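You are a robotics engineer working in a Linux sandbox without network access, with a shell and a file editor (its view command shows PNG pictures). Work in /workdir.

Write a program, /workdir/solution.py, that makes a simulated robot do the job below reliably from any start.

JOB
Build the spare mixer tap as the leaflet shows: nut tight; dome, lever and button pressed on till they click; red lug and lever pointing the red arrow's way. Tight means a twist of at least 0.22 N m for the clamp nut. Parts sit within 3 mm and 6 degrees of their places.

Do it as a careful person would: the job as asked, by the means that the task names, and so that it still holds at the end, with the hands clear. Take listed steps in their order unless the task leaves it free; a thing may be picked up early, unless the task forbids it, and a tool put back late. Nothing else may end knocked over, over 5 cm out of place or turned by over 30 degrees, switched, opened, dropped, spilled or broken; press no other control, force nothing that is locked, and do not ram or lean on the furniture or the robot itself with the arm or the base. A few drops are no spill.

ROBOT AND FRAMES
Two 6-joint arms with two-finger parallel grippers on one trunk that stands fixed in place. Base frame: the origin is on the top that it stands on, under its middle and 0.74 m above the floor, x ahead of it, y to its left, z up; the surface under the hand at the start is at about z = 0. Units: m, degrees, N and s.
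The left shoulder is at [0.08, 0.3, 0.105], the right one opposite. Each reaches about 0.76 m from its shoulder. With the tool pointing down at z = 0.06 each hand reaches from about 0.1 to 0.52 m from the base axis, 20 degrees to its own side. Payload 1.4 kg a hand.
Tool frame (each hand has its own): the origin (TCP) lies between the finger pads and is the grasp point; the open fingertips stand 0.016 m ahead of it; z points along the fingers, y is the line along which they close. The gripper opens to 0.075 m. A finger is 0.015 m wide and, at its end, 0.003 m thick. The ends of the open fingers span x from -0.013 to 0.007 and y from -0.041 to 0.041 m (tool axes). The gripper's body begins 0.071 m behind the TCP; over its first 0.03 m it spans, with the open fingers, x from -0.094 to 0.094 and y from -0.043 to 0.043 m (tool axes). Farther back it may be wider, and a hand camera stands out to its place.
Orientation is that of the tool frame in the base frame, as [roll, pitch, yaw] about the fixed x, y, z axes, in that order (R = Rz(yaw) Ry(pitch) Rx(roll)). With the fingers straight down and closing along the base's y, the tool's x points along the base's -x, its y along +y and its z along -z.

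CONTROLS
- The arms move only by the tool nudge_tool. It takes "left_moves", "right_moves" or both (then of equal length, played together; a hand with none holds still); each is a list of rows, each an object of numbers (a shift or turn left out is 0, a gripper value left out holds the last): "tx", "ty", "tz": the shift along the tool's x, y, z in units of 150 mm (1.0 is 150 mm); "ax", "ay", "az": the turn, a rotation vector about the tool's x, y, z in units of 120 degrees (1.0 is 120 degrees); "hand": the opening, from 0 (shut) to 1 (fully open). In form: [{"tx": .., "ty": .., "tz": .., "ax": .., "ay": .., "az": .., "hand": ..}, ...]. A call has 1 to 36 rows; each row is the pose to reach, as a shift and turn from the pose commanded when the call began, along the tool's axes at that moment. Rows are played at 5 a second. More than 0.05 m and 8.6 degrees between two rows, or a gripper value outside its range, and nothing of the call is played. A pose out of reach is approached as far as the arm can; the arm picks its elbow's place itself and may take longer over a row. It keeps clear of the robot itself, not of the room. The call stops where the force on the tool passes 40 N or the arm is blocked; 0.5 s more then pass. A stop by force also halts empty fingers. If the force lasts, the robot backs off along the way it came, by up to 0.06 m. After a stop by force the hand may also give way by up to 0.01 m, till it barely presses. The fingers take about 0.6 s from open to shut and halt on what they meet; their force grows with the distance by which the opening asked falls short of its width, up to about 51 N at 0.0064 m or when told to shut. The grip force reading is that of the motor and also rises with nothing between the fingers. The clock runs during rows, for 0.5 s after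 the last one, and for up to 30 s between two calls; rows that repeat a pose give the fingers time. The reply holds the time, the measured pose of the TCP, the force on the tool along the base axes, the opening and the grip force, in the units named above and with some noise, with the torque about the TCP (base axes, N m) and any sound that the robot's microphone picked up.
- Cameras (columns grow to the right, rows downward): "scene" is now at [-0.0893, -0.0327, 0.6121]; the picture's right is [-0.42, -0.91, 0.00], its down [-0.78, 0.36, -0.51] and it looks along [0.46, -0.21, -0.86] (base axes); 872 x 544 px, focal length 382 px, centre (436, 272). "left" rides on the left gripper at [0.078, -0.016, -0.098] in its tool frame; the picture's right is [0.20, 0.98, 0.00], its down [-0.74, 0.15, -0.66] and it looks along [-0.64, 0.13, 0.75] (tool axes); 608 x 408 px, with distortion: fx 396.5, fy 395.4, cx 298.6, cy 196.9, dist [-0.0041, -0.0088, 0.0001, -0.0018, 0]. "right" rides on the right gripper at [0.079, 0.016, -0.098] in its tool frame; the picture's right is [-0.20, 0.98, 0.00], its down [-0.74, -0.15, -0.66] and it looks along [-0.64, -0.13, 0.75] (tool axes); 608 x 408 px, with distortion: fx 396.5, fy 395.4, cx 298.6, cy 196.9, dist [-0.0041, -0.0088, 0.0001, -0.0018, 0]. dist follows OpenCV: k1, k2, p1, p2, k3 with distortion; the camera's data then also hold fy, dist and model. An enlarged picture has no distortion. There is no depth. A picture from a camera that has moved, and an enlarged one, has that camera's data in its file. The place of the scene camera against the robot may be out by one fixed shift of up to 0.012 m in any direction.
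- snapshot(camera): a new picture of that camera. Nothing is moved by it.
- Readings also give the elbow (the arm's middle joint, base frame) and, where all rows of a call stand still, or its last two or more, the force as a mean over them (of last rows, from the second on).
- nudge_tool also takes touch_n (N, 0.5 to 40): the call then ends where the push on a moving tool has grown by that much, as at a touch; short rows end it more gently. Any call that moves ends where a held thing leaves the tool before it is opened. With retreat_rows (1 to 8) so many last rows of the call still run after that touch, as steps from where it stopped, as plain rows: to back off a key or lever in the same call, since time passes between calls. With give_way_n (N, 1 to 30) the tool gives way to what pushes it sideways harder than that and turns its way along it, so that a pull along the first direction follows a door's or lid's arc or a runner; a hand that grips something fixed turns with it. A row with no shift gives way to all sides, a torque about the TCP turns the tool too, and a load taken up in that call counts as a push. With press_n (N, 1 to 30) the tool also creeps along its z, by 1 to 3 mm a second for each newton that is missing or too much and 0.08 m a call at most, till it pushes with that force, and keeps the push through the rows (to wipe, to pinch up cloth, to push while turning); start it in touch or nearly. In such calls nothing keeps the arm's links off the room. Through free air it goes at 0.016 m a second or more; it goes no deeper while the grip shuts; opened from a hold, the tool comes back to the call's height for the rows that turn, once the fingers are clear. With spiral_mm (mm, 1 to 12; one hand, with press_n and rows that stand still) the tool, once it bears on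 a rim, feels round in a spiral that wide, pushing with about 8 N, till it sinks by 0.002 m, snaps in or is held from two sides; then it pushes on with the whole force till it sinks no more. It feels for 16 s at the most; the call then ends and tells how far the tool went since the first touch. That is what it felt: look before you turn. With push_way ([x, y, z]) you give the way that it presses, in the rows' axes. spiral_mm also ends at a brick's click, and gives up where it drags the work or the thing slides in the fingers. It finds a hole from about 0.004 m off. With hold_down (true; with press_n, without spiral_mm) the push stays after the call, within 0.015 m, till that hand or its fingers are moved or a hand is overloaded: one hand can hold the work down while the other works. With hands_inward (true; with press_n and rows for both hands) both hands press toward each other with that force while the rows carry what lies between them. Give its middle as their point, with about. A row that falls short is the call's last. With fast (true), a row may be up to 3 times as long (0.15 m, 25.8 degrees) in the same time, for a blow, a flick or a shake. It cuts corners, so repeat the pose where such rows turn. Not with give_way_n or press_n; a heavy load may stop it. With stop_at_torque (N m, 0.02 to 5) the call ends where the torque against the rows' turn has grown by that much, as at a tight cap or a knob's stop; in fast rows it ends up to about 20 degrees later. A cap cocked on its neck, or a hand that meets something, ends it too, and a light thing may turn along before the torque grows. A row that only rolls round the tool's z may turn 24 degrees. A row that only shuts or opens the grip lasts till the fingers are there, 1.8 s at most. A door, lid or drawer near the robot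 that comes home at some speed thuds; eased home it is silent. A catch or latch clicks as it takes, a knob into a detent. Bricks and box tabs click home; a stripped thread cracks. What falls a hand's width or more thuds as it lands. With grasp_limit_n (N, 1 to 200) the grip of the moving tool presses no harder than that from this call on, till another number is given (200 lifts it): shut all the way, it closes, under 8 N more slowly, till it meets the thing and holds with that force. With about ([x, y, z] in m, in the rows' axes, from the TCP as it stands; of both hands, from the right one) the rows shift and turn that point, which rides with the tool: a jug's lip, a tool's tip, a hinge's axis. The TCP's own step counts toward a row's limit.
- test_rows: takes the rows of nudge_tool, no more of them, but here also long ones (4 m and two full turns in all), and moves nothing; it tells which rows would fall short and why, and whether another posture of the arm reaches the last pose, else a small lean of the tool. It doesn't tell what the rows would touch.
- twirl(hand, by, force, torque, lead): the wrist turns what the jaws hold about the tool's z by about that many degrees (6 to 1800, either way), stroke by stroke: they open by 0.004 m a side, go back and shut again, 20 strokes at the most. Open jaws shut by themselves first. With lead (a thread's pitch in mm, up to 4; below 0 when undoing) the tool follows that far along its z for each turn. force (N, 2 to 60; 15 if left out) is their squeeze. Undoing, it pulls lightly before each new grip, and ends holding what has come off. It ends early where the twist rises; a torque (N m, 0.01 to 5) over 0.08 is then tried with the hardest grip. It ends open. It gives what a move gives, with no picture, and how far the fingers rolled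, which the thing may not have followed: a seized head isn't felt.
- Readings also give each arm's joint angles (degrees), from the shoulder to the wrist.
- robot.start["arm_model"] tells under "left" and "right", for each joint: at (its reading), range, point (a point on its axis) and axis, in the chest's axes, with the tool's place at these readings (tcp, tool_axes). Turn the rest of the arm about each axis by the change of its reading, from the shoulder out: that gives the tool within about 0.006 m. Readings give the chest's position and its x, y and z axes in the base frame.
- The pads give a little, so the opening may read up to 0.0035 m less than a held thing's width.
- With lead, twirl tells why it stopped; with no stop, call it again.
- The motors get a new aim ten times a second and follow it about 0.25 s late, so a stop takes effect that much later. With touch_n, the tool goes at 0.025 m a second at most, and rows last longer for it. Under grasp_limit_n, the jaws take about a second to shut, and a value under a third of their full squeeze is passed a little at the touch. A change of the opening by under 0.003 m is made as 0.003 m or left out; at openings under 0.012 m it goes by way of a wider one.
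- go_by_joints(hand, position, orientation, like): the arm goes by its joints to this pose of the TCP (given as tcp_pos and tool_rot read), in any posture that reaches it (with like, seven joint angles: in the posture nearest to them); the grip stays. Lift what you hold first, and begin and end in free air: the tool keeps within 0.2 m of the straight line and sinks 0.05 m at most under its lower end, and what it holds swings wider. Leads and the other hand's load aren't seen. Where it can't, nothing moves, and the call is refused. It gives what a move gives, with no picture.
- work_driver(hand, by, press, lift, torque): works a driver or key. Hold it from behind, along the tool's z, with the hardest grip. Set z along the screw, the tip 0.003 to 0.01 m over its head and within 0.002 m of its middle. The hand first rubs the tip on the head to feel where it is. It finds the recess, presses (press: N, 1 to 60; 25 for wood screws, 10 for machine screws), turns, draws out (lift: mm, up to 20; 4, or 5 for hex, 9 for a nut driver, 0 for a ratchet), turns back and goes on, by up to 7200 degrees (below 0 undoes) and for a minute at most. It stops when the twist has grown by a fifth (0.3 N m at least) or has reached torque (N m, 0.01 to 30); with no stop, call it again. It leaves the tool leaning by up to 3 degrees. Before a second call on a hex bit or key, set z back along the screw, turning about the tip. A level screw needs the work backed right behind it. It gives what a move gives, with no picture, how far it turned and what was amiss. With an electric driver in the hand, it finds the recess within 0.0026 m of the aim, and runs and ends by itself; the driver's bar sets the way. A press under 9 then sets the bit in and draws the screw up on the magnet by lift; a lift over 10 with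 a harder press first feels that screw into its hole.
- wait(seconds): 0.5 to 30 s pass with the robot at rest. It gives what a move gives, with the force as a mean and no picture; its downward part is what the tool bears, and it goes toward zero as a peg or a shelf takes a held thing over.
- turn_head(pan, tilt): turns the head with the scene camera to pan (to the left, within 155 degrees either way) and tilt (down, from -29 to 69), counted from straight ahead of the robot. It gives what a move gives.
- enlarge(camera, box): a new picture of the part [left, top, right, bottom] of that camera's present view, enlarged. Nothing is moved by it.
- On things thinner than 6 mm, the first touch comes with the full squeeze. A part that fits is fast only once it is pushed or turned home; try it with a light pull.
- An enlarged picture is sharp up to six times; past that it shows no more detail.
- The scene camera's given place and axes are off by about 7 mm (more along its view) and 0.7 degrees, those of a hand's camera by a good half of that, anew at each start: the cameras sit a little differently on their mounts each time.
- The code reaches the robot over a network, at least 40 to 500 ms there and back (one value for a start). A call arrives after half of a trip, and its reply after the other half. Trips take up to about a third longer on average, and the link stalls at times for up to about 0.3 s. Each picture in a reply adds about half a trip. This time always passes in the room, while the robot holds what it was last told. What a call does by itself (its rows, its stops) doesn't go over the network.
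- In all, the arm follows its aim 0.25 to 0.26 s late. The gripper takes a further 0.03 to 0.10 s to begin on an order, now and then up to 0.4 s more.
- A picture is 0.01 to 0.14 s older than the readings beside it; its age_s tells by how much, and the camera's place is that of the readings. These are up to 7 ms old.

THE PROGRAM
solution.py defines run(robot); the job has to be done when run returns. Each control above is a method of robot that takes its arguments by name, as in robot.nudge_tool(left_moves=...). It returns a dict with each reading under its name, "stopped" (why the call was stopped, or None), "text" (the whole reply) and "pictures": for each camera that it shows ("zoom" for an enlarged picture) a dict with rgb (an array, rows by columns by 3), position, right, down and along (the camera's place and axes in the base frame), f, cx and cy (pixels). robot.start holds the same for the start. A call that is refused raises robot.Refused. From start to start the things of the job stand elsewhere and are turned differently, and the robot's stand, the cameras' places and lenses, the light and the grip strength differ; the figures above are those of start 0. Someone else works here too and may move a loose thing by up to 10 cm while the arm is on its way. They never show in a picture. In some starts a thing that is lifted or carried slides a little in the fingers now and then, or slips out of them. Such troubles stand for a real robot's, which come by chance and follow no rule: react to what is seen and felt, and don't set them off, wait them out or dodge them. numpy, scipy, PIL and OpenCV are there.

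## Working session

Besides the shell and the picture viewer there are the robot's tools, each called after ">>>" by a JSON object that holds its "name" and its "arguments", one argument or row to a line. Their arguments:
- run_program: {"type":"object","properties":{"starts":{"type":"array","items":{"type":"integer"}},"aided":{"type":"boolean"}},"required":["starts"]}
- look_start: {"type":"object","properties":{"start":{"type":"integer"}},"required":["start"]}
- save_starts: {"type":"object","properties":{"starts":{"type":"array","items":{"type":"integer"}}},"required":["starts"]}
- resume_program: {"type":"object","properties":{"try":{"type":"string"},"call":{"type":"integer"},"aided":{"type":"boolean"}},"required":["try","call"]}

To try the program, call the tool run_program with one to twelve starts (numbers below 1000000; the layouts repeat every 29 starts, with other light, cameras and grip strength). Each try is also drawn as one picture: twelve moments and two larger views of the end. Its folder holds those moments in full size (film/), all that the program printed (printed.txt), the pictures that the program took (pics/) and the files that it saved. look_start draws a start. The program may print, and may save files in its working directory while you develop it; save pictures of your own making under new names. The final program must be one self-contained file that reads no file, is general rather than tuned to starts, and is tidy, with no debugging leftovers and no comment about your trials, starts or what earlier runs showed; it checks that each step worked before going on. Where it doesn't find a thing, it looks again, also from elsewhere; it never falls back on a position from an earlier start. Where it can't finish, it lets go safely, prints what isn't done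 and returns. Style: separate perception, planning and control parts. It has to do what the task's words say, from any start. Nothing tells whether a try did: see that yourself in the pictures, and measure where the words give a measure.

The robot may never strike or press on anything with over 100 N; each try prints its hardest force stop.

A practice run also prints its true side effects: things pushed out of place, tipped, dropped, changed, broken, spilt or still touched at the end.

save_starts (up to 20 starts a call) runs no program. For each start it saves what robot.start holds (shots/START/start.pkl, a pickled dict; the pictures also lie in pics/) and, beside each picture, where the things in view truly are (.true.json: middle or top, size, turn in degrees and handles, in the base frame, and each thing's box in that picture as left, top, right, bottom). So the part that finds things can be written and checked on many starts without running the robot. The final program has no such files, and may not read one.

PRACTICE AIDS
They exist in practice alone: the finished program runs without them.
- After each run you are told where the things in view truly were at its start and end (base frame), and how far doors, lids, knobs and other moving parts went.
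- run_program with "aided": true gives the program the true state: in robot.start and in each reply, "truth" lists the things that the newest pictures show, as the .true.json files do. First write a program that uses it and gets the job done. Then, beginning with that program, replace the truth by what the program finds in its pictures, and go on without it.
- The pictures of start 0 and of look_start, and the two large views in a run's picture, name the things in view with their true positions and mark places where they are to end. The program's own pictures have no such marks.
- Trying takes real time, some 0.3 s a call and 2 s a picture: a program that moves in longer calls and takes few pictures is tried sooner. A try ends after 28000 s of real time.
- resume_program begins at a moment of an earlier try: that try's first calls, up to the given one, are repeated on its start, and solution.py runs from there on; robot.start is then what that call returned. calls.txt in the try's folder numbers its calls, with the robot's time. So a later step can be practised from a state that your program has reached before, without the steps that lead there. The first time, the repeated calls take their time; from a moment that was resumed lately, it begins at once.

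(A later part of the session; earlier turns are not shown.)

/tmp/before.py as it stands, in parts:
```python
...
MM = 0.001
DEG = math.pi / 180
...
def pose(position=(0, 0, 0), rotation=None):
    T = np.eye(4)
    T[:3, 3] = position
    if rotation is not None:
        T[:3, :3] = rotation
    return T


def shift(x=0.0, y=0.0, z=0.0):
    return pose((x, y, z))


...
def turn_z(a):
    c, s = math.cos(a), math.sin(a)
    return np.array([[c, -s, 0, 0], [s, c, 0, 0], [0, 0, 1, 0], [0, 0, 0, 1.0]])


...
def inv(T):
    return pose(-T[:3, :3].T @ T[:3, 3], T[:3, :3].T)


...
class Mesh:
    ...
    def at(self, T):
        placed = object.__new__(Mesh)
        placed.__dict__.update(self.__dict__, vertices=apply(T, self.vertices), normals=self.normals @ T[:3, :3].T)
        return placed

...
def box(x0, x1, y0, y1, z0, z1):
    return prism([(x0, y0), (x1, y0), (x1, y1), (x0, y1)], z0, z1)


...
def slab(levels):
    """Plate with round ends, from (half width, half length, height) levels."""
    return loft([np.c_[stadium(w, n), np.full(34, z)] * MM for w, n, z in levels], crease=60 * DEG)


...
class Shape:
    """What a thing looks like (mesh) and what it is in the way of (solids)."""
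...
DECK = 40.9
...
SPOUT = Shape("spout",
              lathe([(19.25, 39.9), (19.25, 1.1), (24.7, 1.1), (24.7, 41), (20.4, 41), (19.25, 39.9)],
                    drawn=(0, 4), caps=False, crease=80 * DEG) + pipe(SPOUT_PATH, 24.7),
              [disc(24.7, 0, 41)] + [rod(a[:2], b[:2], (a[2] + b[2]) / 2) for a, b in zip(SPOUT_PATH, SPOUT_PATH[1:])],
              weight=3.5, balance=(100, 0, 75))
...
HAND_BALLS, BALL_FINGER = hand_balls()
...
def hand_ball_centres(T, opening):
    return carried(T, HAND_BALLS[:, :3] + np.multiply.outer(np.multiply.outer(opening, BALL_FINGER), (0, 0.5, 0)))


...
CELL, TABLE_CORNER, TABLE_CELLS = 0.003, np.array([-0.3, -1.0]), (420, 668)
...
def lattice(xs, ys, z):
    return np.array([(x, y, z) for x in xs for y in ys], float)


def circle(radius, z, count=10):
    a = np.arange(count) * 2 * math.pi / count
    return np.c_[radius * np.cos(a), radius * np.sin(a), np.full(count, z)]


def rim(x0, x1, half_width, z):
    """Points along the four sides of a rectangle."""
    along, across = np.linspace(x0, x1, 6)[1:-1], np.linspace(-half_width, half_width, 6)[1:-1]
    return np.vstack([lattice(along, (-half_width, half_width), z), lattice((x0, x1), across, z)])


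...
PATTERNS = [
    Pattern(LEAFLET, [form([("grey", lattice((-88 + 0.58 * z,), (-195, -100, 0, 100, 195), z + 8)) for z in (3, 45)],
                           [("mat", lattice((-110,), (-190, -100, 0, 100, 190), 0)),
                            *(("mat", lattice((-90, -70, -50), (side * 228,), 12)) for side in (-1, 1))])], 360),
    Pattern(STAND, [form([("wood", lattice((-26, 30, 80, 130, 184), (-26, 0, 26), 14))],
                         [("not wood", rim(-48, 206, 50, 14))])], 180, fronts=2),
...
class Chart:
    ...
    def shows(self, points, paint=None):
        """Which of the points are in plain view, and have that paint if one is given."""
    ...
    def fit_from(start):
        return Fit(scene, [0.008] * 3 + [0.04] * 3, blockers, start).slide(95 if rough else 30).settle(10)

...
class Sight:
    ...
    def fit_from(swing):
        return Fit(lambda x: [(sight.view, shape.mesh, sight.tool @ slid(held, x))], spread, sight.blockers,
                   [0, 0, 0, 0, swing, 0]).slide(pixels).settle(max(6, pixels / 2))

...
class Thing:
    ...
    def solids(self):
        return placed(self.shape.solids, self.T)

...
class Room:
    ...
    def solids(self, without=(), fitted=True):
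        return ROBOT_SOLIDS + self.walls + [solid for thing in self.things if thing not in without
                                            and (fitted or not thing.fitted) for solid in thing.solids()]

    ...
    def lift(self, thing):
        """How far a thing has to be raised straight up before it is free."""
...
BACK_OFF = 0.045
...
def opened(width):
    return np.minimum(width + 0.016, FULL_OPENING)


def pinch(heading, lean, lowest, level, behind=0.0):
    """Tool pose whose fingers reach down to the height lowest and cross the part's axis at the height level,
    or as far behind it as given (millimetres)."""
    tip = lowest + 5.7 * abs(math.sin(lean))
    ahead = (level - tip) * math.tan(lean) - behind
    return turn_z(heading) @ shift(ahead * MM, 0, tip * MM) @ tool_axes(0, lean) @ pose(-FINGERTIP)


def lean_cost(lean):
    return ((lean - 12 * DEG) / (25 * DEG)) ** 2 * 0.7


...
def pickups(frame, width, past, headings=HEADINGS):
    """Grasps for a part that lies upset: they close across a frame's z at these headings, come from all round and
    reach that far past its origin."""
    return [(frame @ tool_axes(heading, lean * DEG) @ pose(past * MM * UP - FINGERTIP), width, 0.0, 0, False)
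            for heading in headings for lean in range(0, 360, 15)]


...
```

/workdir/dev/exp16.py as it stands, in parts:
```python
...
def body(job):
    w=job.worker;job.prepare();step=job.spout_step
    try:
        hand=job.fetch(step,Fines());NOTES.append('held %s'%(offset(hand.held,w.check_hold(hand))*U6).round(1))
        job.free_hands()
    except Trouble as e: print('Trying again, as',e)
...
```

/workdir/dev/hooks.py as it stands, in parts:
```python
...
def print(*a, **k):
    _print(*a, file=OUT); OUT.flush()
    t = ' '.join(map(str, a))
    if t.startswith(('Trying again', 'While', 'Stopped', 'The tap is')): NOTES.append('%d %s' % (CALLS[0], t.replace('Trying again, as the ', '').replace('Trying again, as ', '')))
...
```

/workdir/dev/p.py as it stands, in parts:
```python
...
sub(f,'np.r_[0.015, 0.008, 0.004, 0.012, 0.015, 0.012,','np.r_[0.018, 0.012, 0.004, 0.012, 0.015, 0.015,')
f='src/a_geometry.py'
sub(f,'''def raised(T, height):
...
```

```bash
cd /workdir && cat src/j_job.py src/i_survey.py
```

```text
# ======================================================================================
# THE JOB: the leaflet's steps in their order, each checked and tried again where it failed
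# ======================================================================================

ATTEMPTS = 12
# Besides a step that does not work out, a fit or a plan may break down for want of anything to work on.
MISHAPS = (Trouble, ValueError, IndexError, cv2.error)


class Job:
    def __init__(self, robot):
        self.worker = Worker(robot)
        self.room, self.hands, self.surveyor = self.worker.room, self.worker.hands, Surveyor(self.worker)
        self.steps, self.done = leaflet_steps(), 0
        self.spout_step = next(step for step in self.steps if step.shape is SPOUT)

    def persist(self, action, *arguments):
        """Tries an action till it works, clearing up after each mishap."""
        for _ in range(3):
            try:
                return action(*arguments)
            except MISHAPS as trouble:
                self.recover(trouble)
        return action(*arguments)

    def holder(self):
        return next((hand for hand in self.hands.values() if hand.load is not None), None)

    def free_hands(self, keep=False):
        """Parks the hands, and sets down what they hold unless it is to be kept."""
        for attempt in range(4):
            try:
                for hand in sorted(self.hands.values(), key=lambda hand: hand.load is None, reverse=attempt % 2 == 0):
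                    if not hand.parked():
                        self.worker.withdraw(hand)
                        if hand.load is None and self.holder():
                            self.worker.park(but=self.holder())
                if self.holder() and not keep:
                    self.put_down(self.holder())
                return self.worker.park()
            except MISHAPS as trouble:
                print(f"While clearing up, {trouble}.")

    def recover(self, trouble, step=None, keep=False):
        """Frees the hands after a mishap and looks round again, at need also with the hands' cameras."""
        print(f"Trying again, as {trouble}.")
        self.free_hands(keep)
        try:
            self.surveyor.survey(step)
            if step and not self.room.all(step.shape):
                self.surveyor.search_by_hand([step.shape])
        except MISHAPS as more:
            print(f"While looking round, {more}.")
            self.free_hands(keep)

    def put_down(self, hand):
        step = next(step for step in self.steps if step.shape is hand.load.shape)
        self.worker.set_down(hand, plan_put_down(self.room, self.worker.space(hand), hand.load, step,
                                                 inv(hand.held), hand.opening()))

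    def calibrate(self, hand):
        self.worker.calibrate(hand)
        self.worker.park()
        if not self.surveyor.check_board():
            raise Missing("the board was moved")

    def prepare(self):
        self.worker.unfold()
        self.persist(self.surveyor.survey)
        for hand in self.hands.values():
            self.persist(self.calibrate, hand)
        self.persist(self.surveyor.search_by_hand, [step.shape for step in self.steps])

    def fetch(self, step, fines):
        """Gets a part of this step into a hand, and by way of the mat if need be, so that it can go home."""
        for _ in range(5):
            under_spout = apply(self.room.board.T, (0.13, 0, 0))
            plans = [(plan_carry(self.room, thing, step, fines), thing) for thing in self.room.all(step.shape)]
            if not plans:
                raise Missing(f"the {step.shape.name} was not found")
            carry, thing = min(plans, key=lambda plan: plan[0].cost - 99 * self.room.on_tap(plan[1].T)
                               - 5 * (norm(plan[1].T[:3, 3] - under_spout) < 0.13))
            if not np.isfinite(carry.cost):
                thing.lost, fines.give = fines.give > 0, min(fines.give + 0.003, 0.009)
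                raise Trouble(f"the {step.shape.name} cannot be taken where it lies")
            hand = self.hands[carry.side]
            self.worker.park(but=hand)
            try:
                if not self.worker.take(hand, thing, carry, step.squeeze):
                    continue
            except Trouble as trouble:
                fines.taking.append((carry.side, carry.grip, 1.5 if isinstance(trouble, Missing) else 6.0))
                raise
            if carry.spot is None:
                (fines.taking if carry.handed else fines.fitting).append((carry.side, carry.grip, 1.0))
                return self.worker.hand_over(hand, step, fines) if carry.handed else hand
            self.worker.set_down(hand, carry.spot)
            fines.taking, fines.give = [], 0.0
            self.worker.park()
            self.surveyor.survey(step)
        raise Trouble(f"no grasp brings the {step.shape.name} home")

    def seated(self, thing, step):
        """Whether the part shows on the tap at its height, level and turned the right way."""
        self.worker.park()
        if not self.surveyor.inspect(thing, step):
            return False
        T = inv(self.room.board.T) @ thing.T
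        turned = np.abs(wrap(step.yaws - yaw_of(T))).min() if step.keyed else 0.0
        slack = 0.0045 if step.crown or step.shape is NUT else 0.0025
        return T[2, 3] < step.home + slack and tilt_of(T) < 5 * DEG and turned < 5 * DEG

    def mount(self, step):
        """Brings one part home on the tap; returns it."""
        fines, searches = Fines(), 0
        for attempt in range(ATTEMPTS):
            try:
                for thing in self.surveyor.lying():
                    if attempt and thing.shape is step.shape and self.room.on_tap(thing.T) and self.seated(thing, step):
                        return thing
                if not self.holder():
                    self.make_way(wary=len(fines.fitting) > 2)
                    self.surveyor.remember(step)
                hand = self.holder() or self.fetch(step, fines)
                thing, clicks = hand.load, self.worker.rig.clicks
                home = self.worker.slide_on(hand, step, self.worker.hover(hand, step, step.snug or attempt > 1))
                if step.crown:
                    self.worker.press(hand, home[:3, 3], clicks)
                self.worker.let_go(hand)
                if self.seated(thing, step):
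                    return thing
                raise Trouble(f"the {step.shape.name} does not sit right")
            except MISHAPS as trouble:
                awkward = isinstance(trouble, Awkward) and self.holder()
                if awkward:
                    fines.fitting.append((awkward.side, inv(awkward.held), 3.0))
                self.recover(trouble, step, keep=attempt % 2 == 0 and not awkward)
                searches = 0 if self.room.all(step.shape) else searches + 1
                if searches == 3:
                    raise Missing(f"the {step.shape.name} was not found")
        raise Trouble(f"the {step.shape.name} could not be fitted")

    def make_way(self, wary):
        """Swivels the spout aside where it hinders the next step; if wary, also where it only narrows the choice."""
        later = self.steps[self.done:]
        for spout in self.room.all(SPOUT, fitted=True):
            now, fresh = yaw_of(inv(self.room.board.T) @ spout.T), self.steps[self.done - 1] is self.spout_step
            if wary:
                self.point_spout(best_spout_yaw(self.room, spout, later[:1], choice=8))
            elif fresh or hindrance(self.room, spout, now, later[:1]) > 5:
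                self.point_spout(best_spout_yaw(self.room, spout, later))

    def point_spout(self, yaw):
        """Swivels the spout till it shows pointing along that yaw from the arrow."""
        spout, aim, arrived = self.room.all(SPOUT, fitted=True)[0], yaw, False
        for attempt in range(7):
            self.worker.park()
            if not self.surveyor.inspect(spout, self.spout_step):
                raise Missing("the spout does not show on the tap")
            self.room.seat(spout, self.spout_step.home)
            miss = wrap(yaw_of(inv(self.room.board.T) @ spout.T) - yaw)
            if abs(miss) < (12 if yaw or self.done < len(self.steps) else 1.2 + 0.5 * attempt) * DEG:
                return
            aim -= arrived * np.clip(miss, -4 * DEG, 4 * DEG)
            arrived = self.worker.swivel(spout, self.spout_step, aim)
        raise Trouble("the spout does not point the right way")

    def screw_down(self, nut, step, height):
        """Tightens the nut that was put on at that height."""
        self.worker.tighten(nut, step)
        self.worker.park()
        if self.surveyor.inspect(nut, step) and nut.T[2, 3] > max(height, step.home) - 0.002:
            raise Trouble("the nut has not gone down")
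        self.room.seat(nut, step.home - THREAD_RUN)

    def click_home(self, thing, step):
        if not self.worker.press_on_top(thing, step):
            raise Trouble(f"the {step.shape.name} did not click")

    def build(self):
        for step in self.steps[self.done:]:
            clicks = self.worker.rig.clicks
            thing = self.mount(step)
            height = thing.T[2, 3]
            self.room.seat(thing, step.home)
            if step.shape is NUT:
                self.persist(self.screw_down, thing, step, height)
            if step.crown and self.worker.rig.clicks == clicks:
                self.persist(self.click_home, thing, step)
            self.done += 1
        self.persist(self.point_spout, 0.0)

    def give_up(self, trouble):
        """Lets go safely and tells what is left to do."""
        self.free_hands()
        left = [step.shape.name for step in self.steps[self.done:]] or ["the spout's direction"]
        print(f"Stopped, as {trouble}. Not done: {', '.join(left)}.")


def run(robot):
    job = Job(robot)
    try:
        job.prepare()
        job.build()
        print("The tap is built.")
    except MISHAPS as trouble:
        job.give_up(trouble)


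# ======================================================================================
# PERCEPTION: keeping the room up to date
# ======================================================================================

AHEAD = (-10, 57)
LOOKS = (AHEAD, (-48, 55), (30, 55))


class Surveyor:
    """Finds the things on the mat and measures those on the tap, while the arms are parked."""

    def __init__(self, worker):
        self.worker, self.room, self.head = worker, worker.room, worker.head
        self.mat_points, self.forgotten, self.doubts, self.views = np.zeros((0, 2)), [], [], 0
        self.cells = self.odds = self.before = None

    def face_board(self):
        if self.head.angles != AHEAD:
            self.head.turn(*AHEAD)

    def lacking(self):
        """The patterns of the things whose places are not known."""
        return [pattern for pattern in PATTERNS if sum(t.shape is pattern.shape for t in self.room.things) < pattern.count]

    def lying(self):
        """The things that are neither fitted nor held."""
        return [thing for thing in self.room.things
                if not thing.fitted and all(thing is not hand.load for hand in self.worker.hands.values())]

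    def forget(self, thing):
        self.room.things.remove(thing)
        self.forgotten.append(thing)
        self.doubts.append(thing)

    def chart(self, view):
        """Sorts a view into paints, leaving out the robot and what lies beyond the mat."""
        chart, hands = Chart(view), self.worker.hands.values()
        if self.room.board is None or self.head.angles not in self.head.errors:
            self.mat_points = np.vstack([self.mat_points, chart.mat_points()])
            if len(self.mat_points) < 8:
                raise Missing("the mat does not show")
            self.room.set_mat(mat_borders(self.mat_points))
        chart.hide_robot([TRUNK_FOOT] + [solid for hand in hands for solid in self.room.arm_solids(hand.side, hand.q())])
        chart.hide_beyond(self.room.mat)
        for hand in hands:
            chart.hide(fingers_at(hand.opening()), hand.tool())
            if hand.load is not None:
                chart.hide(hand.load.shape.mesh, hand.part())
        return chart

    def may_have_fallen(self, shape):
        return shape not in FIXTURES and any(thing.shape is shape for thing in self.forgotten)

    def plausible(self, eye, thing, others):
        """Whether a part can lie there: neither in the table, nor in another part or the robot's feet; and the scene
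        camera is not believed where it has twice shown that part in vain."""
        middle, room = thing.middle(), self.room
        misleading = sum(old.shape is thing.shape and norm(old.middle() - middle) < 0.015 for old in self.doubts) > 1
        return (apply(thing.T, thing.shape.mesh.vertices)[:, 2].min() > -0.005 and not (misleading and eye is self.head)
                and distance([TRUNK_FOOT, *room.arm_feet()], middle[None] * (1, 1, 0))[0] > min(thing.shape.radius / 2, 0.012)
                and all(norm(other.middle() - middle) > 0.014 for other in others
                        if other.shape is thing.shape or not (other.fitted or other.shape in FIXTURES)))

    def examine(self, eye, pattern, poses, itself=None):
        """Looks closely at a place where a thing may lie; gives its pose if it does."""
        shape, room = pattern.shape, self.room
        fallen, others = self.may_have_fallen(shape), [thing for thing in room.things if thing is not itself]
        view = eye.picture(np.vstack([apply(T, shape.skin) + (0.03 if fallen else 0.015) * way
                                      for T in poses for way in CORNERS]))
        blockers = view.fingers + [(thing.shape.mesh, inv(view.T) @ thing.T) for thing in others]
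        T, fit = identify(view, pattern, poses, blockers, room.supports(itself), fallen)
        outline = Trace(view, shape.mesh, inv(view.T) @ T, blockers).uv
        shown = fit.support > pattern.least and fit.count > max(60, 0.7 * pattern.least * len(outline))
        if fallen and shape is not SPOUT and tilt_of(T) > 3 * DEG:
            shown &= min(fit.support, fit.coverage()[1]) > 0.6
        if shape not in FIXTURES:
            shown &= view.inside(view.project(apply(T, shape.mesh.vertices))).mean() > 0.6
            shown &= self.plausible(eye, Thing(shape, T), others)
        return T if shown else None

    def search(self, eye, chart, pattern):
        """Yields the poses of such things that a chart shows."""
        for (poses, _), _ in zip(chart.search(pattern), range(3 + pattern.count)):
            T = self.examine(eye, pattern, poses + self.on_supports(chart.view, pattern.shape, poses))
            if T is not None:
                yield T

    def on_supports(self, view, shape, poses):
        """The poses on top of other things that look much like these on the mat, and the spout's on its peg."""
        found = [raised(stand.T, 0.014) for stand in self.room.all(STAND) if shape is SPOUT
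                 and min(norm(stand.middle() - apply(T, shape.middle)) for T in poses) < 0.15]
        for where, half, rounding in self.room.supports() if self.may_have_fallen(shape) else ():
            rays = [view.T[:3, 3] - apply(T, shape.middle) for T in poses]
            higher = [pose(ray * (where[2, 3] + half[2]) / ray[2]) @ T for ray, T in zip(rays, poses)]
            found += [T for T in higher
                      if distance([(where, half, rounding)], apply(T, shape.middle)[None])[0] < min(shape.top, FAR)]
        return found

    def find_board(self):
        """Finds the board for the first time; that sight of it levels the base frame."""
        for angles in LOOKS:
            for T in self.search(self.head, self.chart(self.head.turn(*angles)), BOARD_PATTERN):
                self.room.board = Thing(BOARD, T, fitted=True)
                self.room.things.append(self.room.board)
                return self.look(angles)
        raise Missing("the board was not found")

    def check_board(self):
        """Tells whether the board stands where it stood, and if not finds where it has been pushed."""
        view, known = self.look(AHEAD), self.room.board.T

        def found_from(poses):
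            T = self.examine(self.head, BOARD_PATTERN, poses, self.room.board)
            return T if T is None else min((T, T @ turn_z(math.pi)), key=lambda T: norm(offset(known, T)[3:]))

        T = found_from([known])
        if T is not None and norm(offset(known, T) * (1, 1, 1, 0, 0, 0.1)) < 0.002:
            return True
        rough, _ = locate(view, self.room.tap_mesh(), known, [0.1, 0.1, 0.002, 0.01, 0.01, 0.2], [], 0.13,
                          np.arange(-6, 7) * 0.08)
        T = found_from([rough, known])
        if T is None:
            raise Missing("the board is not where it was")
        self.room.move_board(T)
        return False

    def look(self, angles):
        """The whole view at this pan and tilt, where the camera's error is measured on the board once."""
        view = self.head.turn(*angles)
        if angles not in self.head.errors:
            self.chart(view)
            close = self.head.picture(apply(self.room.board.T, BOARD.skin))
            seen, fit = sight_board(close, self.room.board, [], False)
            error = inv(close.told) @ (self.room.board.T @ inv(seen) if fit.support > 0.5 else close.T)
            self.head.errors[angles] = error
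            view.T = self.head.camera()
        return view

    def in_view(self, chart, thing):
        points = apply(thing.T, thing.shape.skin)
        shown = chart.shows(points)
        for other in self.room.things:
            if other is not thing:
                shown &= ~other.shape.mesh.hides(apply(inv(other.T), chart.view.T[:3, 3]), apply(inv(other.T), points))
        return shown.mean() > 0.7

    def recheck(self, chart, doubted):
        """Measures anew the things whose paints do not show where they should, and those of the doubted shape."""
        for thing in self.lying():
            pattern = PATTERN_OF[thing.shape]
            if not self.room.on_tap(thing.T) and self.in_view(chart, thing) \
                    and (thing.shape is doubted or chart.match(pattern, thing.T) < 0.58):
                T = self.examine(self.head, pattern, [thing.T], thing)
                if T is None:
                    self.forget(thing)
                else:
                    thing.T = T

    def add_found(self, eye, chart, patterns):
        for pattern in patterns:
            for T in self.search(eye, chart, pattern):
                self.room.things.append(Thing(pattern.shape, T))
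                if pattern.shape not in (STAND, REST):
                    chart.hide(pattern.shape.mesh, T)
                if pattern not in self.lacking():
                    break

    def take_in(self, eye, view, doubted=None):
        """Forgets what is no longer where a view should show it, and adds what it shows of the lacking things."""
        chart = self.chart(view)
        if eye is self.head:
            self.recheck(chart, doubted)
        for thing in self.room.things:
            if thing.shape not in (STAND, REST):
                chart.hide(thing.shape.mesh, thing.T)
        self.add_found(eye, chart, self.lacking())
        self.weigh_cells(chart, eye is self.head)

    def weigh_cells(self, chart, from_afar):
        """A lacking thing is not where the mat shows bare, and likelier where something unknown shows, unless close
        looks keep failing to tell what that is."""
        spots = self.cells + lattice((-0.009, 0, 0.009), (-0.009, 0, 0.009), 0)[:, None]
        shown, bare = (np.array([chart.shows(points, paint) for points in spots]) for paint in (None, "mat"))
        odd = (shown & ~bare).any(0) & (self.odds > 0)
        self.odds[odd] = np.where(from_afar | (self.odds[odd] == 1), 4, 0.4 * self.odds[odd])
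        self.odds[bare.all(0)] = 0

    def survey(self, step=None):
        """Brings the room up to date with the scene camera; the parts for this step are found anew."""
        if self.room.board is None:
            self.find_board()
        else:
            self.check_board()
        for thing in self.lying():
            if thing.lost or (step and self.room.on_tap(thing.T) and not self.inspect(thing, step)):
                self.forget(thing)
        self.cells = self.room.mat_cells()
        self.odds = np.ones(len(self.cells))
        for old in [thing for thing in self.forgotten if step and thing.shape is step.shape][-1:]:
            self.trace_back(Thing(old.shape, old.T), step)
        for angles in LOOKS:
            self.take_in(self.head, self.look(angles), step.shape if step and angles == AHEAD else None)
            if not self.lacking():
                break
        self.face_board()

    def remember(self, step):
        """Keeps a view of the room as it is, against which the part of this step will stand out if it falls."""
        if self.room.all(step.shape) and PATTERN_OF[step.shape] not in self.lacking():
            self.before = self.look(AHEAD)

    def trace_back(self, thing, step):
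        """Looks for a lost part on the tap, then wherever the room has changed, and then where it last lay."""
        pattern, last = PATTERN_OF[thing.shape], thing.T
        if pattern in self.lacking() and self.before is not None:
            chart = self.chart(self.look(AHEAD))
            chart.keep_changes(self.before)
            if self.inspect(thing, step, 0.6) and chart.shows(apply(thing.T, thing.shape.skin), "mat").mean() < 0.75:
                self.room.things.append(thing)
            else:
                self.add_found(self.head, chart, [pattern])
        if pattern in self.lacking() and last[2, 3] < 0.07:
            T = self.examine(self.head, pattern, [last])
            self.room.things += [] if T is None else [Thing(thing.shape, T)]

    def search_by_hand(self, wanted):
        """Looks with the hands' cameras where the scene camera cannot, first near the last known places, for as
        long as one of the wanted shapes is lacking."""
        for seed in self.views + np.arange(20):
            weights = self.odds * (distance(self.room.solids(), self.cells) > 0.008)
            if not any(pattern.shape in wanted for pattern in self.lacking()) or not weights.any():
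                break
            for old in [thing for thing in self.forgotten if thing.shape in wanted][-2:]:
                weights *= np.where(np.linalg.norm(self.cells[:, :2] - old.middle()[:2], axis=1) < 0.13, 5, 1)
            cells, weights = self.cells[weights > 0], weights[weights > 0]
            gain, q, hand = max(((*next_search_view(self.room.space(hand.side), cells, weights, seed), hand)
                                 for hand in self.worker.hands.values() if hand.load is None), key=lambda plan: plan[0])
            if gain > 0:
                self.views += 1
                self.worker.park(but=hand)
                self.worker.travel(hand, q, FULL_OPENING)
                view = hand.picture()
                self.odds[np.linalg.norm(view.project(self.cells) - view.centre + (0, 60), axis=1) < 120] *= 0.7
                self.take_in(hand, view)
        self.doubts = []
        self.worker.park()

    def inspect(self, thing, step, least=0.4):
        """Measures a part on the tap and puts its pose right; tells whether it is there at all."""
        board, shape = self.room.board.T, step.shape
        self.face_board()
        yaw = yaw_of(inv(board) @ thing.T)
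        yaw = step.yaws[np.abs(wrap(step.yaws - yaw)).argmin()] if step.keyed else yaw
        rises = np.arange(-THREAD_RUN * (shape is NUT), min(step.entry - step.home, 0.03) + 0.002, 0.004)
        homes = [shift(z=step.home + rise) @ turn_z(yaw) for rise in rises]
        if shape is SPOUT:
            homes += [homes[0] @ turn_z(aside * DEG) for aside in (-12, -9, -6, -3, 3, 6, 9, 12)]
        view = self.head.picture(np.vstack([apply(board @ T, shape.skin) + 0.012 * way
                                            for T in homes for way in CORNERS]))
        swing = {SPOUT: 0.15, CARTRIDGE: 0.06, LEVER: 0.06, GASKET: 0.02, PLATE: 0.02}.get(shape, 1e-4)
        T, fit = locate_on_tap(view, board, self.room.tap_mesh([thing]), shape, homes, swing, [])
        shown = fit.support > least and T[2, 3] > homes[0][2, 3] - 0.003
        if shown:
            thing.T = board @ T
        return shown
```

```bash
cd /workdir && python - <<'E'
import glob
for f in sorted(glob.glob('src/*.py')):
    L=open(f).read().split('\n')
    for i,l in enumerate(L):
        if len(l)>120:
            print('---',f,i+1)
            for k in range(max(0,i-1),min(len(L),i+3)): print(('>' if k==i else ' ')+L[k])
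E
```

```text
--- src/b_shapes.py 109
                 drawn=(3,), crease=70 * DEG)
>    section = np.array([(-1, -1.65), (-0.9, -2.28), (0.9, -2.28), (1, -1.65), (1, 1.65), (0.9, 2.28), (-0.9, 2.28), (-1, 1.65)])
     loops = [np.c_[np.full(8, x), section * (half, 1)] * MM for x, half in ((0, 7.63), (49.4, 6.25), (54.8, 3.95))]
     socket = Mesh(np.array([(-3.6, -5.2, -0.05), (-3.6, 5.2, -0.05), (3.6, 5.2, -0.05), (3.6, -5.2, -0.05)]) * MM,
--- src/b_shapes.py 133
                 placed([block(-6, 30, -213, 213, -8, 300)], LEAFLET_FACE) + [block(-20, 98, -213, 213, 0, 150)])
>STAND = Shape("spout stand", box(-36, 194, -36, 36, 0, 14) + lathe([(18.8, 14), (18.8, 52), (15.5, 56.5)], crease=80 * DEG),
               [block(-36, 194, -36, 36, 0, 14), disc(18.8, 14, 57)])
 REST = Shape("plate rest", box(-85, 85, 55, 69, 0, 13.5) + box(-85, 85, -69, -55, 0, 13.5) + box(-6, 6, -55, 55, 0, 5),
--- src/b_shapes.py 140
                [block(-28, 28, -127, 127, 0, 4, 28)], weight=0.4)
>PLATE = Shape("deck plate", slab([(27.5, 126, 0), (27.5, 126, 7.5), (26.6, 125.1, 10), (24.5, 123, 11)]) + hole(19.4, 11),
               [block(-27.5, 27.5, -126, 126, 0, 11, 27.5)], weight=1.5)
 RING = Shape("bearing ring",
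--- src/b_shapes.py 159
             [disc(21.5, 0, 18)], weight=0.4, balance=(0, 0, 10))
>DOME = Shape("dome", lathe([(24.8, 0), (25.25, 0.7), (25.25, 14.7), (24.8, 20.2), (21.1, 23.9), (16.9, 25.1), (9.9, 25.1),
                             (9.9, 20.3)], crease=80 * DEG) + bore(22.3),
              [disc(25, 0, 26)], weight=0.6, balance=(0, 0, 14))
--- src/e_finding.py 38
         self.shape, self.forms, self.count, self.least = shape, forms, count, least
>        self.lies = [turn_z(yaw * DEG) @ turn_y(-tilt * DEG) @ turn_z(-heading * DEG) for tilt, heading in ((0, 0), *ups)
                      for yaw in range(0, 360 if tilt % 180 else period, 30 if shape.radius < 0.04 else 15)]
         self.round, pitch = period == fronts == 1, 7.5 if shape.radius > 0.1 else 15
--- src/e_finding.py 43
         self.turns = np.array([0, -0.4, 0.4] if period > 1 else [0]) * pitch * DEG
>        self.fronts = [pose(shape.middle) @ turn_z(k * 2 * math.pi / fronts) @ pose(-shape.middle) for k in range(fronts)]
         self.mark = None if mark is None else np.array(mark, float) * MM
 
--- src/e_finding.py 76
                                       ("brass", [(0, 0, z) for z in (50, 62, 80, 90)])],
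>                                     [("not grey", rim(-94, 94, 164, DECK))])], 180, fronts=2, mark=[(60, 0, DECK + 0.3)])
 PATTERNS = [
     Pattern(LEAFLET, [form([("grey", lattice((-88 + 0.58 * z,), (-195, -100, 0, 100, 195), z + 8)) for z in (3, 45)],
--- src/e_finding.py 83
                          [("not wood", rim(-48, 206, 50, 14))])], 180, fronts=2),
>    Pattern(REST, [form([("wood", points) for points in shown], [("not wood", lattice((-100, -12, 12, 100), (-88, 88), 12))])
                    for shown in ((lattice((-80, -10, 0, 10, 80), (-62, 62), 12), lattice((0,), (-40, -20, 0, 20, 40), 5)),
                                  (lattice((-80, -60, -40, 40, 60, 80), (-62, 62), 12),))], 180, least=0.27),
--- src/e_finding.py 84
     Pattern(REST, [form([("wood", points) for points in shown], [("not wood", lattice((-100, -12, 12, 100), (-88, 88), 12))])
>                   for shown in ((lattice((-80, -10, 0, 10, 80), (-62, 62), 12), lattice((0,), (-40, -20, 0, 20, 40), 5)),
                                  (lattice((-80, -60, -40, 40, 60, 80), (-62, 62), 12),))], 180, least=0.27),
     Pattern(PLATE, plate_forms("light", 11), 180),
--- src/e_finding.py 89
     Pattern(SPOUT, [spout_form(*lie) for lie in ((14, 0, 0), (18, 0, 17), (12.3, 0, 30), (20, 45, 30), (20, -45, 30),
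>                                                 (25, 92, 30), (25, -92, 30))], 360, ups=((90, 92), (90, -92), (152, 0))),
     Pattern(NUT, [form([("brass", circle(16, 16))], [("not brass", circle(34, 10))])], ups=((90, 0), (180, 0))),
     Pattern(CARTRIDGE, [form([("blue", np.vstack([circle(7, 9, 5), circle(11, 22, 5)]))], [("not blue", circle(30, 12))])],
--- src/e_finding.py 91
     Pattern(NUT, [form([("brass", circle(16, 16))], [("not brass", circle(34, 10))])], ups=((90, 0), (180, 0))),
>    Pattern(CARTRIDGE, [form([("blue", np.vstack([circle(7, 9, 5), circle(11, 22, 5)]))], [("not blue", circle(30, 12))])],
             fronts=12, mark=[(15.5, 0, 21.9), (16.9, 0, 16), (15.5, 2.8, 16), (15.5, -2.8, 16)],
             ups=((90, 0), (90, 125), (90, -125))),
--- src/e_finding.py 100
             ups=((93, 0), (180, 0))),
>    Pattern(RING, [form([("light", circle(21.5, 6, 14))], [("mat", circle(6, 4, 4)), ("mat", circle(34, 4, 14))])], count=2)]
 PATTERN_OF = {pattern.shape: pattern for pattern in PATTERNS}
 
--- src/e_finding.py 247
             _, row, column = np.unravel_index(scores.argmax(), scores.shape)
>            near = np.hypot(*np.ogrid[-row:height - row, -column:width - column]) * CELL < 0.012 + pattern.shape.radius / 3
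             poses = []
             for score, yaw, form_ in zip(scores * near, yaws, pattern.forms):
--- src/e_locating.py 39
     chance = np.random.default_rng(0)
>    fit = best_of(fit_from([0, 0, 0, 0, 0, roll]) for roll in ((-0.08, -0.04, 0, 0.04, 0.08) if rough else (-0.02, 0.02)))
     for _ in range(60 if rough else 20):
         if fit.support > 0.7:
--- src/e_locating.py 88
     pixels = reach * sight.view.focal[0] / norm(sight.tool[:3, 3])
>    spread = [0.003, 0.002, 0.003, 0.06, 0.12, 0.06] if shape is SPOUT else [reach / 2, 0.0005, reach / 2, 0.02, 0.12, 0.03]
 
     def fit_from(swing):
--- src/f_planning.py 62
     chosen = np.r_[0, np.flatnonzero(BALL_FINGER < 0)[0], np.flatnonzero(BALL_RADII > 0.02)]
>    return [(pose(centre), np.full(3, r), r) for centre, r in zip(centres[chosen], np.maximum(BALL_RADII[chosen], 0.04))]
 
 
--- src/f_planning.py 113
         counts = {BOARD: 1, STAND: 1, REST: 3, GASKET: 1, PLATE: 1}
>        return [solid for thing in self.things if thing is not but for solid in thing.solids()[:counts.get(thing.shape, 0)]]
 
     def arm_solids(self, side, q):
--- src/f_planning.py 124
         as_read = [] if other is None else ball_solids(apply(ARM_BASES[idle], ball_centres(other, FULL_OPENING)))
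>        return Space(self.arms[side], self.solids(without) + others, self.solids(without, fitted=False) + others, as_read)
 
     def tap_mesh(self, without=()):
--- src/f_planning.py 188
         passed = np.cumprod(free(ways.reshape(-1, 6)).reshape(count, -1), axis=1).sum(1)
>        grown = [own[k] + [way[n - 1 if n == len(way) else 2 * n // 3]] for k, way, n in zip(nearest, ways, passed) if n > 3]
         own += grown
         if grown:
--- src/f_planning.py 424
                for depth in depths]
>    return [(pinch(heading, lean, lowest, 6, behind), width, lean_cost(lean) + abs(behind) / 40 + cost, k, abs(behind) < 40)
             for k, (lean, behind, lowest, cost) in enumerate(choices) for heading in ACROSS]
 
--- src/f_planning.py 487
                  upset=any_cartridge),
>            Step(NUT, round_grasps(43, (3, 11), 14), 35, HEADINGS, (156.5, 131, 121), upset=pickups(shift(z=7 * MM), 43, 6)),
             Step(DOME, round_grasps(50, (2, 10), 13), 60, HEADINGS, (156.5, 138, 126, 114.5), crown=(25.7, 26, 24),
                  upset=pickups(shift(z=8 * MM), 50, 7)),
--- src/f_planning.py 607
     spots, cramped = free_spots(room, thing, step.rest, HEADINGS[::3] if step.keyed or step.shape is SPOUT else [0])
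>    depth = np.minimum(0, (hand_ball_centres(step.rest @ grasps.T, opened(grasps.width))[..., 2] - HAND_BALLS[:, 3]).min(1))
     legs = []
     for setting_down in (True, False):
--- src/f_planning.py 614
             np.minimum.at(by_family, grasps.family, takes[side])
>            cost = np.where(depth < -0.0012, np.inf, by_family[grasps.family] if setting_down else fits[side] + grasps.cost)
             usable = np.flatnonzero(cost < cost.min() + 3) if np.isfinite(cost.min()) else []
             if len(usable):
--- src/f_planning.py 647
     z, backs, _, _, outers = np.array(FINGER_SECTIONS).T
>    blades = [block(back, FINGER_FRONT, *sorted((side * shut, side * (wide + outer))), low, low + 3.4) for side in (-1, 1)
               for low, back, outer in zip(heights, np.interp(heights, z, backs), np.interp(heights, z, outers))]
     return placed(blades + [(pose(ball[:3]), np.full(3, ball[3]), ball[3]) for ball in HAND_BALLS[BALL_FINGER == 0]], grip)
--- src/f_planning.py 649
               for low, back, outer in zip(heights, np.interp(heights, z, backs), np.interp(heights, z, outers))]
>    return placed(blades + [(pose(ball[:3]), np.full(3, ball[3]), ball[3]) for ball in HAND_BALLS[BALL_FINGER == 0]], grip)
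 
 
--- src/f_planning.py 668
         T, widths, solids = self.grasps.T, self.grasps.width, hand_solids(grip, width)
>        gaps = np.min([distance(solids, hand_ball_centres(T @ shift(z=-back), opening), HAND_BALLS[:, 3]) for back, opening in
                        ((0, widths), (0, opened(widths)), (0.01, opened(widths)), (0.03, opened(widths)))], axis=0)
         tightness = np.clip(1 - gaps / np.where(BALL_FINGER != 0, 0.008, 0.035), 0, 1).max(1)
--- src/f_planning.py 767
     alive = np.arange(len(arc)) < count[:, None]
>    ends[alive] = space.posture_cost([(at[alive] @ shift(z=-BACK_OFF), np.broadcast_to(opened(width), cost.shape)[alive])])
     merit = np.arange(len(arc)) + 4 * (np.arange(len(arc)) == len(arc) - 1) \
         - np.maximum.accumulate(cost, axis=1) - ends - ends[:, :1] - costs[:, None]
--- src/f_planning.py 789
             ways = grasps if tilt_of(thing.T) < 35 * DEG else step.pickups
>            costs.append(min((taking_costs(room.space(side, [thing]), thing.T, room.lift(thing), ways) + ways.cost).min()
                              for side in room.arms))
         total += np.clip(np.array(costs) - 2.0, 0, 20).sum()
--- src/g_control.py 206
         straight = self.q() + (STRAIGHT_ELBOW - self.q()[2]) * bend
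>        self.follow(joined(straight + np.array([0 * swing, 18 * swing, 3 * swing, 3 * swing + 20 * bend]) * DEG), pace=0.8)
 
     def through(self, corners, pace=1.0, opening=None):
--- src/h_skills.py 279
                 above = shift(z=step.entry + HOVER) @ turn_z(step.yaws[yaw])
>                q = hand.arm.joints(np.array([raised(board, more) @ above @ inv(hand.held) for more in (0.012, 0.006, 0)]))
                 self.park(but=hand)
                 self.travel(hand, q[np.argmax(hand.arm.margin(q) >= min(2 * DEG, hand.arm.margin(q).max()))])
--- src/i_survey.py 25
         """The patterns of the things whose places are not known."""
>        return [pattern for pattern in PATTERNS if sum(t.shape is pattern.shape for t in self.room.things) < pattern.count]
 
     def lying(self):
--- src/i_survey.py 45
             self.room.set_mat(mat_borders(self.mat_points))
>        chart.hide_robot([TRUNK_FOOT] + [solid for hand in hands for solid in self.room.arm_solids(hand.side, hand.q())])
         chart.hide_beyond(self.room.mat)
         for hand in hands:
--- src/i_survey.py 62
         return (apply(thing.T, thing.shape.mesh.vertices)[:, 2].min() > -0.005 and not (misleading and eye is self.head)
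>                and distance([TRUNK_FOOT, *room.arm_feet()], middle[None] * (1, 1, 0))[0] > min(thing.shape.radius / 2, 0.012)
                 and all(norm(other.middle() - middle) > 0.014 for other in others
                         if other.shape is thing.shape or not (other.fitted or other.shape in FIXTURES)))
```

```bash
cd /workdir && cp -r src src_c21 && cat > /tmp/wrap.py <<'E'
import sys
def sub(f,a,b):
    s=open('src/'+f).read(); assert s.count(a)==1,(f,a,s.count(a)); open('src/'+f,'w').write(s.replace(a,b))
def brk(f,a,indent):
    """a holds a | where the line is to be broken"""
    l,r=a.split('¦'); sub(f,l+' '+r,l+'\n'+' '*indent+r)
brk('b_shapes.py','(1, -1.65),¦(1, 1.65), (0.9, 2.28)',24)
brk('b_shapes.py','STAND = Shape("spout stand",¦box(-36, 194',14)
brk('b_shapes.py','PLATE = Shape("deck plate",¦slab(',14)
sub('b_shapes.py','''(21.1, 23.9), (16.9, 25.1), (9.9, 25.1),
                            (9.9, 20.3)]''','''(21.1, 23.9), (16.9, 25.1),
                            (9.9, 25.1), (9.9, 20.3)]''')
brk('e_finding.py','turn_z(-heading * DEG)¦for tilt, heading in ((0, 0), *ups)',21)
brk('e_finding.py','@ pose(-shape.middle)¦for k in range(fronts)]',23)
brk('e_finding.py','rim(-94, 94, 164, DECK))])],¦180, fronts=2, mark',24)
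brk('e_finding.py','for points in shown],¦[("not wood", lattice((-100',24)
brk('e_finding.py','(-62, 62), 12),¦lattice((0,), (-40, -20',34)
brk('e_finding.py','(25, -92, 30))],¦360, ups=((90, 92)',12)
brk('e_finding.py','circle(11, 22, 5)]))],¦[("not blue", circle(30, 12))])],',29)
brk('e_finding.py','("mat", circle(34, 4, 14))])],¦count=2)]',12)
sub('e_finding.py','* CELL < 0.012 + pattern.shape.radius / 3','* CELL \\\n                < 0.012 + pattern.shape.radius / 3')
brk('e_locating.py','fit_from([0, 0, 0, 0, 0, roll])¦for roll in ((-0.08',18)
sub('e_locating.py','if shape is SPOUT else [reach / 2,','if shape is SPOUT \\\n        else [reach / 2,')
brk('f_planning.py','np.full(3, r), r)¦for centre, r in zip(centres[chosen]',12)
brk('f_planning.py','if thing is not but¦for solid in thing.solids()[:counts',16)
brk('f_planning.py','self.solids(without) + others,¦self.solids(without, fitted=False)',21)
brk('f_planning.py','else 2 * n // 3]]¦for k, way, n in zip',17)
brk('f_planning.py','pinch(heading, lean, lowest, 6, behind), width,¦lean_cost(lean) + abs(behind)',13)
brk('f_planning.py','(156.5, 131, 121),¦upset=pickups(shift(z=7 * MM)',17)
sub('f_planning.py','''    depth = np.minimum(0, (hand_ball_centres(step.rest @ grasps.T, opened(grasps.width))[..., 2] - HAND_BALLS[:, 3]).min(1))''',
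'''    depth = np.minimum(0, (hand_ball_centres(step.rest @ grasps.T, opened(grasps.width))[..., 2]
                           - HAND_BALLS[:, 3]).min(1))''')
brk('f_planning.py','np.where(depth < -0.0012, np.inf,¦by_family[grasps.family]',28)
brk('f_planning.py','low, low + 3.4)¦for side in (-1, 1)\n',14)
brk('f_planning.py','np.full(3, ball[3]), ball[3])¦for ball in HAND_BALLS[BALL_FINGER == 0]]',28)
sub('f_planning.py','''HAND_BALLS[:, 3]) for back, opening in
                       ((0, widths), (0, opened(widths)), (0.01, opened(widths)), (0.03, opened(widths)))], axis=0)''',
'''HAND_BALLS[:, 3])
                       for back, opening in ((0, widths), (0, opened(widths)), (0.01, opened(widths)),
                                             (0.03, opened(widths)))], axis=0)''')
brk('f_planning.py','[(at[alive] @ shift(z=-BACK_OFF),¦np.broadcast_to(opened(width), cost.shape)[alive])])',39)
sub('f_planning.py','''room.lift(thing), ways) + ways.cost).min()
                             for side in room.arms))''','''room.lift(thing), ways)
                              + ways.cost).min() for side in room.arms))''')
brk('g_control.py','3 * swing + 20 * bend]) * DEG),¦pace=0.8)',20)
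brk('h_skills.py','@ above @ inv(hand.held)¦for more in (0.012, 0.006, 0)]))',46)
brk('i_survey.py','[pattern for pattern in PATTERNS¦if sum(t.shape is pattern.shape',16)
brk('i_survey.py','[solid for hand in hands¦for solid in self.room.arm_solids',41)
brk('i_survey.py','middle[None] * (1, 1, 0))[0]¦> min(thing.shape.radius / 2, 0.012)',16)
s=open('src/a_geometry.py').read()
open('src/a_geometry.py','w').write('''"""Builds the spare mixer tap as its leaflet shows.

Perception  finds the parts by their colours and measures their poses by fitting their outlines to the pictures.
Planning    picks for each part a hand, a grasp and a free path, with a hand-over or a regrasp where one is needed.
Control     moves the arms, corrects them by what the hand cameras see, and fits, tightens and presses by feel.
The job     takes the leaflet's steps in their order, checks each, and looks round and tries again after a mishap.
"""

'''+s)
E
python /tmp/wrap.py && python build.py && awk 'length>120 {print FILENAME": "FNR": "length}' src/*.py; python - <<'E'
import ast
a=ast.parse(open('/tmp/before.py').read()); b=ast.parse(open('/workdir/solution.py').read())
b.body=b.body[1:]
print(ast.dump(a)==ast.dump(b))
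E
```

```text
3283 lines
True
```

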